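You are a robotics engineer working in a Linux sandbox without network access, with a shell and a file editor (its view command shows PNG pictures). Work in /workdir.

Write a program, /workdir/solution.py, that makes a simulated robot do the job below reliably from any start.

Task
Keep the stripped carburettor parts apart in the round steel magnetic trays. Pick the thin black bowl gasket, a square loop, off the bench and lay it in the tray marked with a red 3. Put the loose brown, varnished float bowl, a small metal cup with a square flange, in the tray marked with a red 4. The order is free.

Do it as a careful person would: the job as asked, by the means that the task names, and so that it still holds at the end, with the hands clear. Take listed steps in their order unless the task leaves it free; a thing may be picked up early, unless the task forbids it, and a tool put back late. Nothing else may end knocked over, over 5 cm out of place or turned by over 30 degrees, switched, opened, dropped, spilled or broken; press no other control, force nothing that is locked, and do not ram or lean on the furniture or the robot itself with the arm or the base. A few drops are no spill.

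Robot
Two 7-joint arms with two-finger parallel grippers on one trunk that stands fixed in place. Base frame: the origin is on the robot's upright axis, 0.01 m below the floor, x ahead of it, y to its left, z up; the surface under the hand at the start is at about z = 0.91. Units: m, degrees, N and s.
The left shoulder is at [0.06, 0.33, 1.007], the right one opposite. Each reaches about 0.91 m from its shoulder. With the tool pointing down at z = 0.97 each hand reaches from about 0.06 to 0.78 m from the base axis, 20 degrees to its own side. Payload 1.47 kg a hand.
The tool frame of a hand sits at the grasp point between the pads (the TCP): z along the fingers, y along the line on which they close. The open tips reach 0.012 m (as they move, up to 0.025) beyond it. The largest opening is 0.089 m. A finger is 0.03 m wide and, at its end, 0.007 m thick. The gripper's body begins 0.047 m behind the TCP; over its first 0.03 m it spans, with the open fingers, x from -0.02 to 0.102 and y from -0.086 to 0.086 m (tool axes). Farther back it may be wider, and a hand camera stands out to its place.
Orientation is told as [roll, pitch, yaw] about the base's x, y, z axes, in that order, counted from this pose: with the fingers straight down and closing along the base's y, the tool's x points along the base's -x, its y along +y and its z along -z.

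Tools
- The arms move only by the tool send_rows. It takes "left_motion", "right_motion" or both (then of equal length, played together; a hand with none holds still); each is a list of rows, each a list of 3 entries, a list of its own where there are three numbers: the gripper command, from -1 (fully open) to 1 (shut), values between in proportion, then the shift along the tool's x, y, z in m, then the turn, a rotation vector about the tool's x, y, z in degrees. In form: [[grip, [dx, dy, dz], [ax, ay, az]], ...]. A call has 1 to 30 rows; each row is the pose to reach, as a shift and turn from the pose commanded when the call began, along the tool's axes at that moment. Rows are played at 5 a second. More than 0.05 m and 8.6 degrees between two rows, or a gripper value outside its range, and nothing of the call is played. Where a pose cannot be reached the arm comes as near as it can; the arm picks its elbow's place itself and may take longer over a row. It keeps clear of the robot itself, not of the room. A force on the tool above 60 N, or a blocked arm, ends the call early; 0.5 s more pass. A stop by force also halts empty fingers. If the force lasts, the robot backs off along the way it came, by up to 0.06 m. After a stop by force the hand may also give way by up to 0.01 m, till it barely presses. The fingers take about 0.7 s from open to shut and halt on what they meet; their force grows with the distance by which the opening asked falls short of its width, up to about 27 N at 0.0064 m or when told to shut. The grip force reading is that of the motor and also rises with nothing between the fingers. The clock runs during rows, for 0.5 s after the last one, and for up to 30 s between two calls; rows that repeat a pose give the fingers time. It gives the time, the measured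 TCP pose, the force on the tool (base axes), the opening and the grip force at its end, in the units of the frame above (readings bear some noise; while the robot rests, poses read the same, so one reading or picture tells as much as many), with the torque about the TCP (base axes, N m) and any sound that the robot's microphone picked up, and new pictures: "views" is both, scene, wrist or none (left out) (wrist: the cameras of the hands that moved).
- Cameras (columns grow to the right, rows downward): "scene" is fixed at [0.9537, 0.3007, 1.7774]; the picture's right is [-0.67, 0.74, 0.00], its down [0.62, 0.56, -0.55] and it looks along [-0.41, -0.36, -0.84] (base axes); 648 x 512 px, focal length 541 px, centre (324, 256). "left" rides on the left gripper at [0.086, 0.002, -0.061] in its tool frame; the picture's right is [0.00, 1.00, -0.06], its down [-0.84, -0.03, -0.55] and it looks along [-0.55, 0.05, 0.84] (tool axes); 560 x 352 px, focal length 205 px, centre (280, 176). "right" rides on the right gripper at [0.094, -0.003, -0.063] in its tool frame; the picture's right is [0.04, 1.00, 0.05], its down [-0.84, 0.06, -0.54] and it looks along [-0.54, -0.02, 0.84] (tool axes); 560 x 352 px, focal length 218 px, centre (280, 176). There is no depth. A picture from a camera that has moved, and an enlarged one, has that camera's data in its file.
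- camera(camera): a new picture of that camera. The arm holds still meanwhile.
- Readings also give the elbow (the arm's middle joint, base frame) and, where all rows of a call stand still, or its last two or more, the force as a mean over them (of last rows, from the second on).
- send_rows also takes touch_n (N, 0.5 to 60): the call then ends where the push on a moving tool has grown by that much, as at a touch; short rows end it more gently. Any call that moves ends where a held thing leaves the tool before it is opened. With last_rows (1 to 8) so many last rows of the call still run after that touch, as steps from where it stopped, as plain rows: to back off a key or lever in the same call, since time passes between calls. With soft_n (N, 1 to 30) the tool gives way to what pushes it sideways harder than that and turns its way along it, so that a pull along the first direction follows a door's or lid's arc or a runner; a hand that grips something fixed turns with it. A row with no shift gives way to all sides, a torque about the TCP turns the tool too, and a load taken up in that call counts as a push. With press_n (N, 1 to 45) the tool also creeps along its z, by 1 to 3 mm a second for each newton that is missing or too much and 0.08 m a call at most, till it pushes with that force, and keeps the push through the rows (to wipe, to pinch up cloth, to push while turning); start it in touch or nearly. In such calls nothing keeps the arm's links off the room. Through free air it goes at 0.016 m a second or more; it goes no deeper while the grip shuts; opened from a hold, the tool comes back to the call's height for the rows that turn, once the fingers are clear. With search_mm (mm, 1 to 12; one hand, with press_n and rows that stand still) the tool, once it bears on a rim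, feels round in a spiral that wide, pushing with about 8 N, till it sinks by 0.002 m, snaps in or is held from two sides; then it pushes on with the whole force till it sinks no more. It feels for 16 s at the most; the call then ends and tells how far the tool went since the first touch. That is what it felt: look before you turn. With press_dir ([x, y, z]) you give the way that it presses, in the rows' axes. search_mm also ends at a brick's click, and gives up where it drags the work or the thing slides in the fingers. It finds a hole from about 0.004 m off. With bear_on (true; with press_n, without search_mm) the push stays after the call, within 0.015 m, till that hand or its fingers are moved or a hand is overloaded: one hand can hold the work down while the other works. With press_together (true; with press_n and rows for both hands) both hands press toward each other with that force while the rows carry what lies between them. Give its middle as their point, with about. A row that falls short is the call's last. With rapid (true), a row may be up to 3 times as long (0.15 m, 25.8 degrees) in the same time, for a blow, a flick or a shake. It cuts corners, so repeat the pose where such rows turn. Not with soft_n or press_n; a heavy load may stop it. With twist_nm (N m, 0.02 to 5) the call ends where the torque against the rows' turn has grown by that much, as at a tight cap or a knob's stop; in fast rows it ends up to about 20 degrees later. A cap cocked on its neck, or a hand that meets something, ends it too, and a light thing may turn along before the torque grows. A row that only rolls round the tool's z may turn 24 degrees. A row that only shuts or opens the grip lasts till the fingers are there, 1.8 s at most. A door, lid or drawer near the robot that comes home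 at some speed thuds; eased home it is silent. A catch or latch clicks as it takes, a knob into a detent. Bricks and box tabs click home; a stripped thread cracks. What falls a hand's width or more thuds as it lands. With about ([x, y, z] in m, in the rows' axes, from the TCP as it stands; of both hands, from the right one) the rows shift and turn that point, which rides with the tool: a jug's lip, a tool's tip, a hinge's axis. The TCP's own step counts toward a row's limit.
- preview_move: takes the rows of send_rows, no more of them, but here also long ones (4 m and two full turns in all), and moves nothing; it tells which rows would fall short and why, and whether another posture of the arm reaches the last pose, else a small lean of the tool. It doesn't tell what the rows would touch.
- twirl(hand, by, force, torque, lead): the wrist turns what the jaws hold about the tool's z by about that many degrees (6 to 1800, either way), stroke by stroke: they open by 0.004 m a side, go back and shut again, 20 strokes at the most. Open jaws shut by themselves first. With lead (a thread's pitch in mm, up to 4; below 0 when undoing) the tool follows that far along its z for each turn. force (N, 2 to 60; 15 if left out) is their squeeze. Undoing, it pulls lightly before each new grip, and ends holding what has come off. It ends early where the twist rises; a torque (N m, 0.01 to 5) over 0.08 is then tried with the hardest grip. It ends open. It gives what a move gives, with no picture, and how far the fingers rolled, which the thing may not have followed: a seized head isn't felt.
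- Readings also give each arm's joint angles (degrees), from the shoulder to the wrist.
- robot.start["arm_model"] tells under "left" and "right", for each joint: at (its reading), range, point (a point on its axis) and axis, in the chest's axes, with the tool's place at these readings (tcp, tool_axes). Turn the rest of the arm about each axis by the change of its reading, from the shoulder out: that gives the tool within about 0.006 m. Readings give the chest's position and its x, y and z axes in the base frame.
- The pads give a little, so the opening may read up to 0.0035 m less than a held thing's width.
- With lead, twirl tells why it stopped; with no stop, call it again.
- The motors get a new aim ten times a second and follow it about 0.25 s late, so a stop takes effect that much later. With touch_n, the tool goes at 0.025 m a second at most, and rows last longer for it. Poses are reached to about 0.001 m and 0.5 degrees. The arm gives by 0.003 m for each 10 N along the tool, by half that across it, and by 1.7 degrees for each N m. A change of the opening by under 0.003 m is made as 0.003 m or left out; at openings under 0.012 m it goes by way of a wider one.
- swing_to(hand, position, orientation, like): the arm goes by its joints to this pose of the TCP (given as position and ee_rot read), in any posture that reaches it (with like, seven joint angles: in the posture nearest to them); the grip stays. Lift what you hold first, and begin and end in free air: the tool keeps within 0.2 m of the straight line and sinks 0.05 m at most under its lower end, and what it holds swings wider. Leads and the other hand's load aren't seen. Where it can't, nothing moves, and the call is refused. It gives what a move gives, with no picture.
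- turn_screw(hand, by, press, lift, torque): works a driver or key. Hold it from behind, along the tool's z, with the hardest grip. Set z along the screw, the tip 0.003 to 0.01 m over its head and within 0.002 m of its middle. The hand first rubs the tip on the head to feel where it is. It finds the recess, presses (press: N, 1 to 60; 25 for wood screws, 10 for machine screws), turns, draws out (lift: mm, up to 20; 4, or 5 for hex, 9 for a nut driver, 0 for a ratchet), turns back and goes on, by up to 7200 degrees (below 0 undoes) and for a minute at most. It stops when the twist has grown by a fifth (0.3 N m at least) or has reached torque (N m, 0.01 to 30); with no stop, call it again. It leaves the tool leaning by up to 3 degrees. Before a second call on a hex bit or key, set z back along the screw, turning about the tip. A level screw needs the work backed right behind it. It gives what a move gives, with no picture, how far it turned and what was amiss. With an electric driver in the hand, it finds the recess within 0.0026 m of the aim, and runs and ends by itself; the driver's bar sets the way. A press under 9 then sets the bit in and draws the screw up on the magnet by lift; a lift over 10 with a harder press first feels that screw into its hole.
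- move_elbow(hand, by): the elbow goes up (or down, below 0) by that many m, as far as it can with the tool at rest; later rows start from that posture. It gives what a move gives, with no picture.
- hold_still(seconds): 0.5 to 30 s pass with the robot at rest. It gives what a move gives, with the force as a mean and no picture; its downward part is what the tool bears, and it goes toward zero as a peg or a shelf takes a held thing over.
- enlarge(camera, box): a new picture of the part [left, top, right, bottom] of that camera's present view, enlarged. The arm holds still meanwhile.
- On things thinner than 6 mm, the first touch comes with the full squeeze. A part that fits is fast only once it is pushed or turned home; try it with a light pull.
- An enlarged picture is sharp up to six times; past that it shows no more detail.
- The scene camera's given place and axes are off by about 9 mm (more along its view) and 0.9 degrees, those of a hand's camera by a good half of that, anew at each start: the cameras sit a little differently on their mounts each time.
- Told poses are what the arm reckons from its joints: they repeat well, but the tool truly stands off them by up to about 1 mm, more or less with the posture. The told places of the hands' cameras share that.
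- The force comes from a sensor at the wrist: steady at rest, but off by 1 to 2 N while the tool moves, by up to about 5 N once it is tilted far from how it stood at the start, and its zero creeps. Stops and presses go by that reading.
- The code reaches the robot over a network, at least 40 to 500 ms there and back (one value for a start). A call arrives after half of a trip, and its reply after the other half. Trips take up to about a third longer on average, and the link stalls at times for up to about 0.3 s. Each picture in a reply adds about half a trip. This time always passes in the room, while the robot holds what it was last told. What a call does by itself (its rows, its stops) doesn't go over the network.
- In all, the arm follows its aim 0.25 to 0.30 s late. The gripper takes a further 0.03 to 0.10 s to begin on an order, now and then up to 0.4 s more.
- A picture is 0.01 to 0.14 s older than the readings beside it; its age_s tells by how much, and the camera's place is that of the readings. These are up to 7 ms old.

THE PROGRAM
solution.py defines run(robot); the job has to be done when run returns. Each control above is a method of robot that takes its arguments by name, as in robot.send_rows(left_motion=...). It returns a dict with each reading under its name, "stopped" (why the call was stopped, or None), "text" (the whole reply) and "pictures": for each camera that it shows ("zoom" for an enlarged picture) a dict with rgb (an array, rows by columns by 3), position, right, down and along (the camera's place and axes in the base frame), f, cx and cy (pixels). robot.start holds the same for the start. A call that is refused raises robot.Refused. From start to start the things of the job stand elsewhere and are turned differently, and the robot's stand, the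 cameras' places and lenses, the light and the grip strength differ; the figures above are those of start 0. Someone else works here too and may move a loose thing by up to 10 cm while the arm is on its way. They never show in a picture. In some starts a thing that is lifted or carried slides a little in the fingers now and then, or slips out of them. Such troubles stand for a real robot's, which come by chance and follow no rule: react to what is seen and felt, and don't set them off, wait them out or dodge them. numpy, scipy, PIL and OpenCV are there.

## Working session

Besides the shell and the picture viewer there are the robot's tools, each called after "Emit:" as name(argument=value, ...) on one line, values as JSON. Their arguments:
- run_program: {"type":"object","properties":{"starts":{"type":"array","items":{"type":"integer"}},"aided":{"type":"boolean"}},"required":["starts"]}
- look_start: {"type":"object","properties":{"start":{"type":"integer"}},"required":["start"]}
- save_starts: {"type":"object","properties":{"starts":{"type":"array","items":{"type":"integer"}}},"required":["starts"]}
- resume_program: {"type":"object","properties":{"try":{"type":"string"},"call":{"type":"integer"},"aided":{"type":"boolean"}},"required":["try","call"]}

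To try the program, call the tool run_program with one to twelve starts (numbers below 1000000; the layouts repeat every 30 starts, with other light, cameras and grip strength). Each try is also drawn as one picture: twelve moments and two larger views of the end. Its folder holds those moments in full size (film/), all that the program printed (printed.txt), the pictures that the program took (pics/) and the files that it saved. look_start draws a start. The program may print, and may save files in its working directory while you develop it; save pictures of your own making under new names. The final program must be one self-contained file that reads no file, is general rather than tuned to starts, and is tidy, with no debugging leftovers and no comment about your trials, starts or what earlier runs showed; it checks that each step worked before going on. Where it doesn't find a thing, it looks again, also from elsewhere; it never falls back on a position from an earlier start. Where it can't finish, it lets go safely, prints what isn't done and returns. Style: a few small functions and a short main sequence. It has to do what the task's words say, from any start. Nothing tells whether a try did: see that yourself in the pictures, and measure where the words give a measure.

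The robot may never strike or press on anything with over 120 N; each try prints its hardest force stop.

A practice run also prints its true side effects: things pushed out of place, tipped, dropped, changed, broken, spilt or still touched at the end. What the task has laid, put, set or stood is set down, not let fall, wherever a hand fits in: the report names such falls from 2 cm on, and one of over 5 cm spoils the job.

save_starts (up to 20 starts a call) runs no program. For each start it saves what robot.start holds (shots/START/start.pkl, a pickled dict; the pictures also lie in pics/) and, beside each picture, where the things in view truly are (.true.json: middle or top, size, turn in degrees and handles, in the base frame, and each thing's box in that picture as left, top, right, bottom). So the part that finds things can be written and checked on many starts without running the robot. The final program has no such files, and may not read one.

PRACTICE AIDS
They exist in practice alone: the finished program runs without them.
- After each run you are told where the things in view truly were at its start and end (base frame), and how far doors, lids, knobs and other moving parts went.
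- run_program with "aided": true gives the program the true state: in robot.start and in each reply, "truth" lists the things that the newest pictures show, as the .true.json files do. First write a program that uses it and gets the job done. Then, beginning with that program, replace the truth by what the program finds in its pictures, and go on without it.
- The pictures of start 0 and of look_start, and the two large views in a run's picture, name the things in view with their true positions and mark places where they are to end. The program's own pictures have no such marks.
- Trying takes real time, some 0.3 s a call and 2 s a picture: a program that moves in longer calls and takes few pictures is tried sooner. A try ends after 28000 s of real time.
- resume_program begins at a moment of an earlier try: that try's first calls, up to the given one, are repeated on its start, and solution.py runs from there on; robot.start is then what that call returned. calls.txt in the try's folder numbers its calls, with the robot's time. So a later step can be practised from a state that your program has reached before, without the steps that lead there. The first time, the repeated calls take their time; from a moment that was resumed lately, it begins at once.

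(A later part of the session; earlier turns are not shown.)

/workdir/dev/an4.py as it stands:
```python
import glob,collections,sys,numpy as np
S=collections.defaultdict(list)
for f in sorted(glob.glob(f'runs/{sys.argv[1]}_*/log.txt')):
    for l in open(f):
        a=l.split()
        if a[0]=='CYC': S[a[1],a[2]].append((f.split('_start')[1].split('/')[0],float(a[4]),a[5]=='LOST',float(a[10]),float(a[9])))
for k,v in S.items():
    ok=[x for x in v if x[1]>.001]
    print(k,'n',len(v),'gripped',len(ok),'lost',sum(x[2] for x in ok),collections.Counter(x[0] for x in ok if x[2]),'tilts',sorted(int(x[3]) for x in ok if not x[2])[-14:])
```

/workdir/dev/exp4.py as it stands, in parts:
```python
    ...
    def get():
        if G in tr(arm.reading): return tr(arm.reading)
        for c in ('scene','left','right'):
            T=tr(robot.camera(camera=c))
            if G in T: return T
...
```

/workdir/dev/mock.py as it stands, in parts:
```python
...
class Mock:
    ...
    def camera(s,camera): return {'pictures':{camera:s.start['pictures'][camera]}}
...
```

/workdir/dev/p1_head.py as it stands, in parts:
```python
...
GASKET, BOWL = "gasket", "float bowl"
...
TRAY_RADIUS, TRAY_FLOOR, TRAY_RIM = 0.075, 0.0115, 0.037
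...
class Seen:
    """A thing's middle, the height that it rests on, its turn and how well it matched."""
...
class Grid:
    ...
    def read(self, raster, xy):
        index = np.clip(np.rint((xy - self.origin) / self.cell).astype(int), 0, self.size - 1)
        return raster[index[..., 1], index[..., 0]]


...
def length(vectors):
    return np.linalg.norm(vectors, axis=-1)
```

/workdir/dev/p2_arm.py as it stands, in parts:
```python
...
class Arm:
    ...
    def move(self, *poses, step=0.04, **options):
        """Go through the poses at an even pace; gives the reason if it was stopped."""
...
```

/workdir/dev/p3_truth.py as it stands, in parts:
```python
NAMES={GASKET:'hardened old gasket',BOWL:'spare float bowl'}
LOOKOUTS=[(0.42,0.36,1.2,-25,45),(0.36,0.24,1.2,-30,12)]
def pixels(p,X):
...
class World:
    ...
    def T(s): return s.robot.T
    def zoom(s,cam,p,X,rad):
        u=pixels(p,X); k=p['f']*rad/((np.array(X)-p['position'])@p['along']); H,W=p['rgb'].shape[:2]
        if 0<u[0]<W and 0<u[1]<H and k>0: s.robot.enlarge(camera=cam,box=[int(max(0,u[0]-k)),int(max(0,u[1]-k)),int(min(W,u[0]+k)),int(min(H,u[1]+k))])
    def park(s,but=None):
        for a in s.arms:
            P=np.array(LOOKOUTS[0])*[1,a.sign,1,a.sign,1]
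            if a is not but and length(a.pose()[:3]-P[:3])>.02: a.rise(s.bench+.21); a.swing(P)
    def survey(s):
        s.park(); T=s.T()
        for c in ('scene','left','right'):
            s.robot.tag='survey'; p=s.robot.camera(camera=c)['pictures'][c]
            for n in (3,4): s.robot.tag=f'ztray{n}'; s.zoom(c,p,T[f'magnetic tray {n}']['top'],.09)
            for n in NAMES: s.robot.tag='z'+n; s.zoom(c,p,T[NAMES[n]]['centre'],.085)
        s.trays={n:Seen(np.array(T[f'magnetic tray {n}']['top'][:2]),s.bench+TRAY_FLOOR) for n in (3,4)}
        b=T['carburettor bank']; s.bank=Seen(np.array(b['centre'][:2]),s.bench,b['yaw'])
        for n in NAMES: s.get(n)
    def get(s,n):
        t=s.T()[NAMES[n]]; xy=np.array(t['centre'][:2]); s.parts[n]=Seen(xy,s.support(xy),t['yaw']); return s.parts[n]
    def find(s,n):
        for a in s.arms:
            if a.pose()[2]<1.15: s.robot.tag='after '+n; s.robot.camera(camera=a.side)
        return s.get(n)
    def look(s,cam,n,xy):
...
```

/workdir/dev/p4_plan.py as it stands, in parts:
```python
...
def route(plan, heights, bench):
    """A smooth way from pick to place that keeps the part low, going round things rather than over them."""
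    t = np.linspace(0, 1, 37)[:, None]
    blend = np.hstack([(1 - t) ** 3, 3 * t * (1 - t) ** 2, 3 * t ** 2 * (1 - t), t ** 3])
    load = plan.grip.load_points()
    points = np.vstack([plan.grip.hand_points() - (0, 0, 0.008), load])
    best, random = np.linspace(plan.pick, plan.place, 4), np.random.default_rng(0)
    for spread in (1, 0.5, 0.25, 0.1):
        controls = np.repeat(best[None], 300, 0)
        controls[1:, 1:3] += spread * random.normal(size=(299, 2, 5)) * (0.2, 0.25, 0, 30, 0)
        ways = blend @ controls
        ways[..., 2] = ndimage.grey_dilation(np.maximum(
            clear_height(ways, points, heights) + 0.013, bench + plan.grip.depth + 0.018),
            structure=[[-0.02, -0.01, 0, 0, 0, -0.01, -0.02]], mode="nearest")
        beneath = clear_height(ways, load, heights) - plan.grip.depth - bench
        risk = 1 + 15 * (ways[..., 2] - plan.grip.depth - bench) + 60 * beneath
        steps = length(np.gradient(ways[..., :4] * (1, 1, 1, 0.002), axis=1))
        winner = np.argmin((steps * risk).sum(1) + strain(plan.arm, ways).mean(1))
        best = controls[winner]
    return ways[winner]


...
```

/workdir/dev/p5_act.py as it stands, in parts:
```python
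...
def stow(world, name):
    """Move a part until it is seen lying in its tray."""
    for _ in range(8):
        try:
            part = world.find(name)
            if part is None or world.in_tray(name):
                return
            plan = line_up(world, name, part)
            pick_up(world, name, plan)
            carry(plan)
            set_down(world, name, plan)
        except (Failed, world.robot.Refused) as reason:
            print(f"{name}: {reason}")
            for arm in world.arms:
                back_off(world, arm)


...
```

```bash
cd /workdir && python3 dev/an4.py 017
```

```text
('40', '0.0') n 32 gripped 32 lost 4 Counter({'113': 4}) tilts [2, 2, 2, 2, 2, 2, 3, 3, 3, 3, 6, 6, 7, 8]
('40', '-0.01') n 32 gripped 32 lost 6 Counter({'113': 3, '143': 1, '23': 1, '83': 1}) tilts [2, 2, 2, 2, 2, 2, 2, 2, 3, 4, 6, 6, 8, 14]
('35', '0.0') n 32 gripped 32 lost 12 Counter({'143': 6, '23': 3, '113': 2, '83': 1}) tilts [2, 2, 3, 4, 4, 4, 4, 4, 4, 5, 7, 8, 8, 8]
('40', '0.01') n 32 gripped 32 lost 4 Counter({'113': 2, '23': 1, '83': 1}) tilts [2, 2, 2, 2, 2, 2, 3, 4, 4, 4, 5, 8, 8, 9]
('44', '0.0') n 32 gripped 32 lost 1 Counter({'113': 1}) tilts [2, 2, 2, 2, 2, 2, 2, 2, 2, 2, 2, 2, 2, 2]
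('30', '-0.015') n 32 gripped 32 lost 14 Counter({'143': 5, '83': 4, '113': 3, '23': 2}) tilts [1, 1, 1, 2, 3, 3, 3, 3, 3, 5, 5, 6, 6, 17]
('37', '0.0') n 32 gripped 32 lost 5 Counter({'143': 2, '23': 2, '113': 1}) tilts [3, 3, 4, 4, 4, 4, 4, 5, 5, 6, 7, 7, 7, 8]
```

```bash
cd /workdir
cat dev/m.py; cat > dev/ds.py <<'EOF'
import pickle,sys,numpy as np,cv2,glob
sys.path.insert(0,'/workdir/dev')
from PIL import Image
def load(run): return pickle.load(open(f'/workdir/runs/{run}/pics.pkl','rb'))
def sheet(ims,cols,size=None,out='/workdir/dev/v.png'):
    if size: ims=[cv2.resize(i,(int(i.shape[1]*min(size[0]/i.shape[1],size[1]/i.shape[0])),int(i.shape[0]*min(size[0]/i.shape[1],size[1]/i.shape[0]))),interpolation=cv2.INTER_AREA) for i in ims]
    ims=[np.dstack([i]*3) if i.ndim==2 else i for i in ims]
    H=max(i.shape[0] for i in ims);W=max(i.shape[1] for i in ims);R=-(-len(ims)//cols)
    S=np.zeros((R*H,cols*W,3),np.uint8)
    for k,i in enumerate(ims): S[k//cols*H:k//cols*H+i.shape[0],k%cols*W:k%cols*W+i.shape[1]]=i
    Image.fromarray(S).save(out)
EOF
python3 -c "
import sys; sys.path.insert(0,'dev')
from ds import *
P=load('012_start15')
for k,p in enumerate(P): print(k,p['n'],p['tag'],p['cam'],p['zoom'],p['pic']['rgb'].shape,round(p['pic']['f']))
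sheet([p['pic']['rgb'] for p in P if not p['zoom'] and p['tag']!='start'][:9],3,(500,330))
"
```

```text
import sys,numpy as np
from PIL import Image,ImageDraw
def mont(fs,out,cols=3,scale=1.,labels=None):
    ims=[Image.open(f).convert('RGB') if isinstance(f,str) else Image.fromarray(f).convert('RGB') for f in fs]
    ims=[i.resize((int(i.width*scale),int(i.height*scale)),Image.LANCZOS) for i in ims]
    w=max(i.width for i in ims);h=max(i.height for i in ims)
    M=Image.new('RGB',(w*cols,h*((len(ims)+cols-1)//cols)))
    for k,i in enumerate(ims):
        l=labels[k] if labels else (fs[k].split('/')[-1] if isinstance(fs[k],str) else '')
        ImageDraw.Draw(i).text((3,2),str(l),fill=(255,0,255))
        M.paste(i,(k%cols*w,k//cols*h))
    M.save(out)
if __name__=='__main__': mont(sys.argv[3:],'/workdir/dev/v.png',int(sys.argv[1]),float(sys.argv[2]))
0 0 start scene False (512, 648, 3) 675
1 0 start right False (352, 560, 3) 203
2 0 start left False (352, 560, 3) 224
3 3 survey scene False (512, 648, 3) 675
4 4 ztray3 scene True (512, 648, 3) 2452
5 5 ztray4 scene True (512, 648, 3) 2744
6 6 zgasket scene True (512, 648, 3) 3232
7 7 zfloat bowl scene True (512, 648, 3) 3232
8 8 survey left False (352, 560, 3) 224
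9 9 ztray3 left True (352, 560, 3) 1699
10 10 zgasket left True (352, 560, 3) 898
11 11 zfloat bowl left True (352, 560, 3) 739
12 12 survey right False (352, 560, 3) 203
13 13 ztray4 right True (352, 560, 3) 1233
14 14 zgasket right True (352, 560, 3) 894
15 15 zfloat bowl right True (352, 560, 3) 804
16 19 hover gasket right False (352, 560, 3) 203
17 28 overtray3 right False (352, 560, 3) 203
18 35 after gasket right False (352, 560, 3) 203
19 36 after float bowl right False (352, 560, 3) 203
20 40 hover float bowl right False (352, 560, 3) 203
21 47 overtray4 right False (352, 560, 3) 203
22 54 after float bowl right False (352, 560, 3) 203
```

View /workdir/dev/v.png

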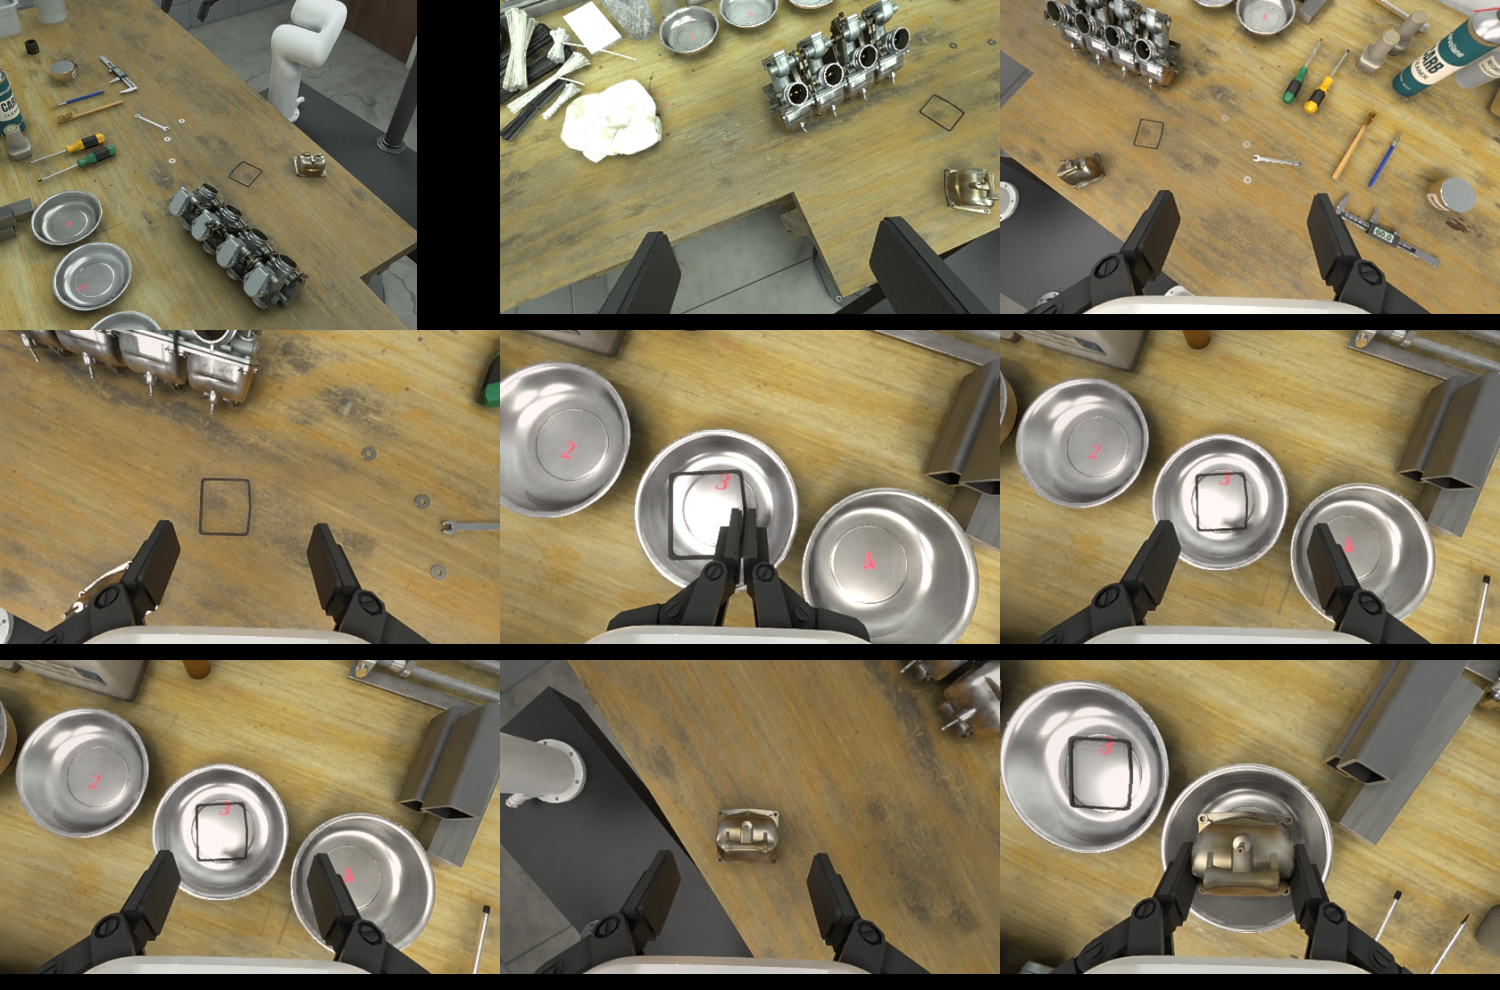

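```bash
cd /workdir && df -h . | tail -1 && du -sh runs && python3 - <<'EOF'
import json,glob,collections
S=collections.defaultdict(list)
for f in glob.glob('shots/*/pics/*.true.json'):
    d=json.load(open(f)); d=d['things'] if isinstance(d,dict) else d
    for t in d: S[t['name']].append(t)
print(S['magnetic tray'][0]); print(S['magnetic tray 3'][0])
import numpy as np
for n,v in S.items():
    if 'size' in v[0] and 'centre' in v[0] and 'screw' not in n.replace('screwdr',''):
        z=np.array([t['size'] for t in v]); c=np.array([t['centre'] for t in v])
        print(n,len(v),z.min(0),z.max(0),'x',c[:,0].min(),c[:,0].max(),'y',c[:,1].min(),c[:,1].max())
EOF
```

```text
/dev/vda        252G  2.0G   80G   3% /
459M	runsTraceback (most recent call last):
  File "<stdin>", line 6, in <module>
IndexError: list index out of range
```

```bash
cd /workdir && ls shots/0 shots/0/pics; python3 - <<'EOF'
import json,glob,collections
S=collections.defaultdict(list)
for f in glob.glob('shots/*/**/*.true.json',recursive=True):
    d=json.load(open(f)); d=d['things'] if isinstance(d,dict) else d
    for t in d: S[t['name']].append(t)
print(S['magnetic tray 3'][0])
import numpy as np
for n,v in S.items():
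    k='centre' if 'centre' in v[0] else 'top'
    if 'screw' not in n.replace('screwdr',''):
        z=np.array([t.get('size',[0]) for t in v]); c=np.array([t[k] for t in v])
        print(n,len(v),z.min(0),z.max(0),'x',c[:,0].min(),c[:,0].max(),'y',c[:,1].min(),c[:,1].max())
import sys; sys.path.insert(0,'dev')
from ds import *
print([p['trays'] for p in load('012_start10') if p['trays']][:1])
EOF
```

```text
shots/0:
pics
start.pkl

shots/0/pics:
000_left.json
000_left.png
000_left.true.json
000_right.json
000_right.png
000_right.true.json
000_scene.json
000_scene.png
000_scene.true.json
{'name': 'magnetic tray 3', 'top': [0.837, 0.074, 0.912], 'size': [0.08, 0.08], 'yaw': -78.0}
hardened old gasket 120 [0.069 0.062 0.002] [0.069 0.062 0.002] x 0.198 0.565 y -0.174 0.32
magnetic tray 3 120 [0.08 0.08] [0.08 0.08] x 0.745 0.887 y -0.058 0.583
spare float bowl 120 [0.074 0.066 0.058] [0.074 0.066 0.058] x 0.192 0.767 y -0.258 0.147
magnetic tray 4 120 [0.08 0.08] [0.08 0.08] x 0.604 0.885 y -0.217 0.363
choke lever 120 [0] [0] x 0.468 0.604 y 0.053 0.372
throttle lever 120 [0] [0] x 0.503 0.652 y 0.044 0.407
top cover 375 [0.047 0.053 0.007] [0.047 0.053 0.007] x 0.417 0.723 y -0.064 0.488
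carburettor bank 120 [0.3   0.102 0.108] [0.3   0.102 0.108] x 0.491 0.633 y 0.045 0.392
float bowl 426 [0.074 0.066 0.058] [0.074 0.066 0.058] x 0.368 0.66 y -0.072 0.406
steel washer 228 [0.018 0.018 0.002] [0.018 0.018 0.002] x 0.414 0.604 y -0.349 0.046
jet spanner 24 [0.116 0.015 0.004] [0.116 0.015 0.004] x 0.514 0.653 y -0.32 -0.129
[[{'name': 'magnetic tray', 'centre': [0.64, 0.536, 0.926], 'size': [0.149, 0.145, 0.037], 'yaw': -49.0, 'tilt': 0, 'foot_top_z': [0.907, 0.944]}]]
```

```bash
cd /workdir && python3 - <<'EOF'
s=open('dev/p3_truth.py').read()
s=s.replace("LOOKOUTS=[(0.42,0.36,1.2,-25,45),(0.36,0.24,1.2,-30,12)]","LOOKOUTS=[(0.42,0.36,1.2,-25,45)]\nFAR={'left':(0.62,0.42,1.2,0,50),'right':(0.6,-0.1,1.2,15,50)}\nNEAR={'left':(0.38,0.2,1.2,-30,15),'right':(0.38,-0.2,1.2,30,15)}")
old=s[s.index("    def survey(s):"):s.index("        s.trays={n:Seen")]
new='''    def survey(s):
        s.park(); T=s.T()
        for tag,L in (('near',NEAR),('far',FAR),('survey',None)):
            if L:
                for a in s.arms: a.move(np.array(L[a.side],float))
            else: s.park()
            for c in ('left','right')+(() if L else ('scene',)):
                s.robot.tag=tag; p=s.robot.camera(camera=c)['pictures'][c]
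                if tag=='far' or c=='scene':
                    for n in (3,4): s.robot.tag=f'ztray{n}'; s.zoom(c,p,T[f'magnetic tray {n}']['top'],.09)
                    for xy in s.others(): s.robot.tag='ztrayx'; s.zoom(c,p,[*xy,.912],.09)
                if tag!='far': s.robot.tag='z'+BOWL; s.zoom(c,p,T[NAMES[BOWL]]['centre'],.085)
'''
s=s.replace(old,new)
s=s.replace("    def get(s,n):","""    def others(s):
        o=[]
        for p in s.robot.pics:
            for t in p['trays']:
                if all(length(np.array(t['centre'][:2])-q)>.05 for q in o): o.append(np.array(t['centre'][:2]))
        return o
    def get(s,n):""")
s=s.replace("        b=T['carburettor bank']","""        for k,xy in enumerate(s.others()): s.trays[10+k]=Seen(xy,s.bench+TRAY_FLOOR)
        b=T['carburettor bank']""")
s=s.replace("s.robot.camera(camera=a.side)\n","s.robot.camera(camera=a.side); s.robot.camera(camera='scene')\n")
open('dev/p3_truth.py','w').write(s)
s=open('dev/p5_act.py').read()
s=s.replace("for _ in range(8):","for _ in range(4):")
open('dev/p5_act.py','w').write(s)
s=open('dev/p4_plan.py').read()
s=s.replace("bench + plan.grip.depth + 0.018","bench + plan.grip.depth + 0.035")
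open('dev/p4_plan.py','w').write(s)
EOF
cat dev/p1_head.py dev/p2_arm.py dev/p3_truth.py dev/p4_plan.py dev/p5_act.py dev/p9_spy.py > solution.py; python3 -m py_compile solution.py
cat > dev/dist.py <<'EOF'
# things that moved between truth reports while not being handled
import sys,glob,re,numpy as np
for f in sorted(glob.glob(f'/workdir/runs/{sys.argv[1]}_*/log.txt')):
    last={};call=''
    for l in open(f):
        if l.startswith('  #'): call=' '.join(l.split()[:3])
        m=re.match(r'\s+T (.{6}) \[(.*?)\] (\S+)',l)
        if m:
            v=np.array(eval(m[2]))
            if m[1] in last and np.linalg.norm(v-last[m[1]])>.012 and ('tray' in m[1] or not re.search('carry|set_down',call)): print(f.split('/')[-2],call,m[1],last[m[1]],'->',v)
            last[m[1]]=v
EOF
```

```text
(no output)
```

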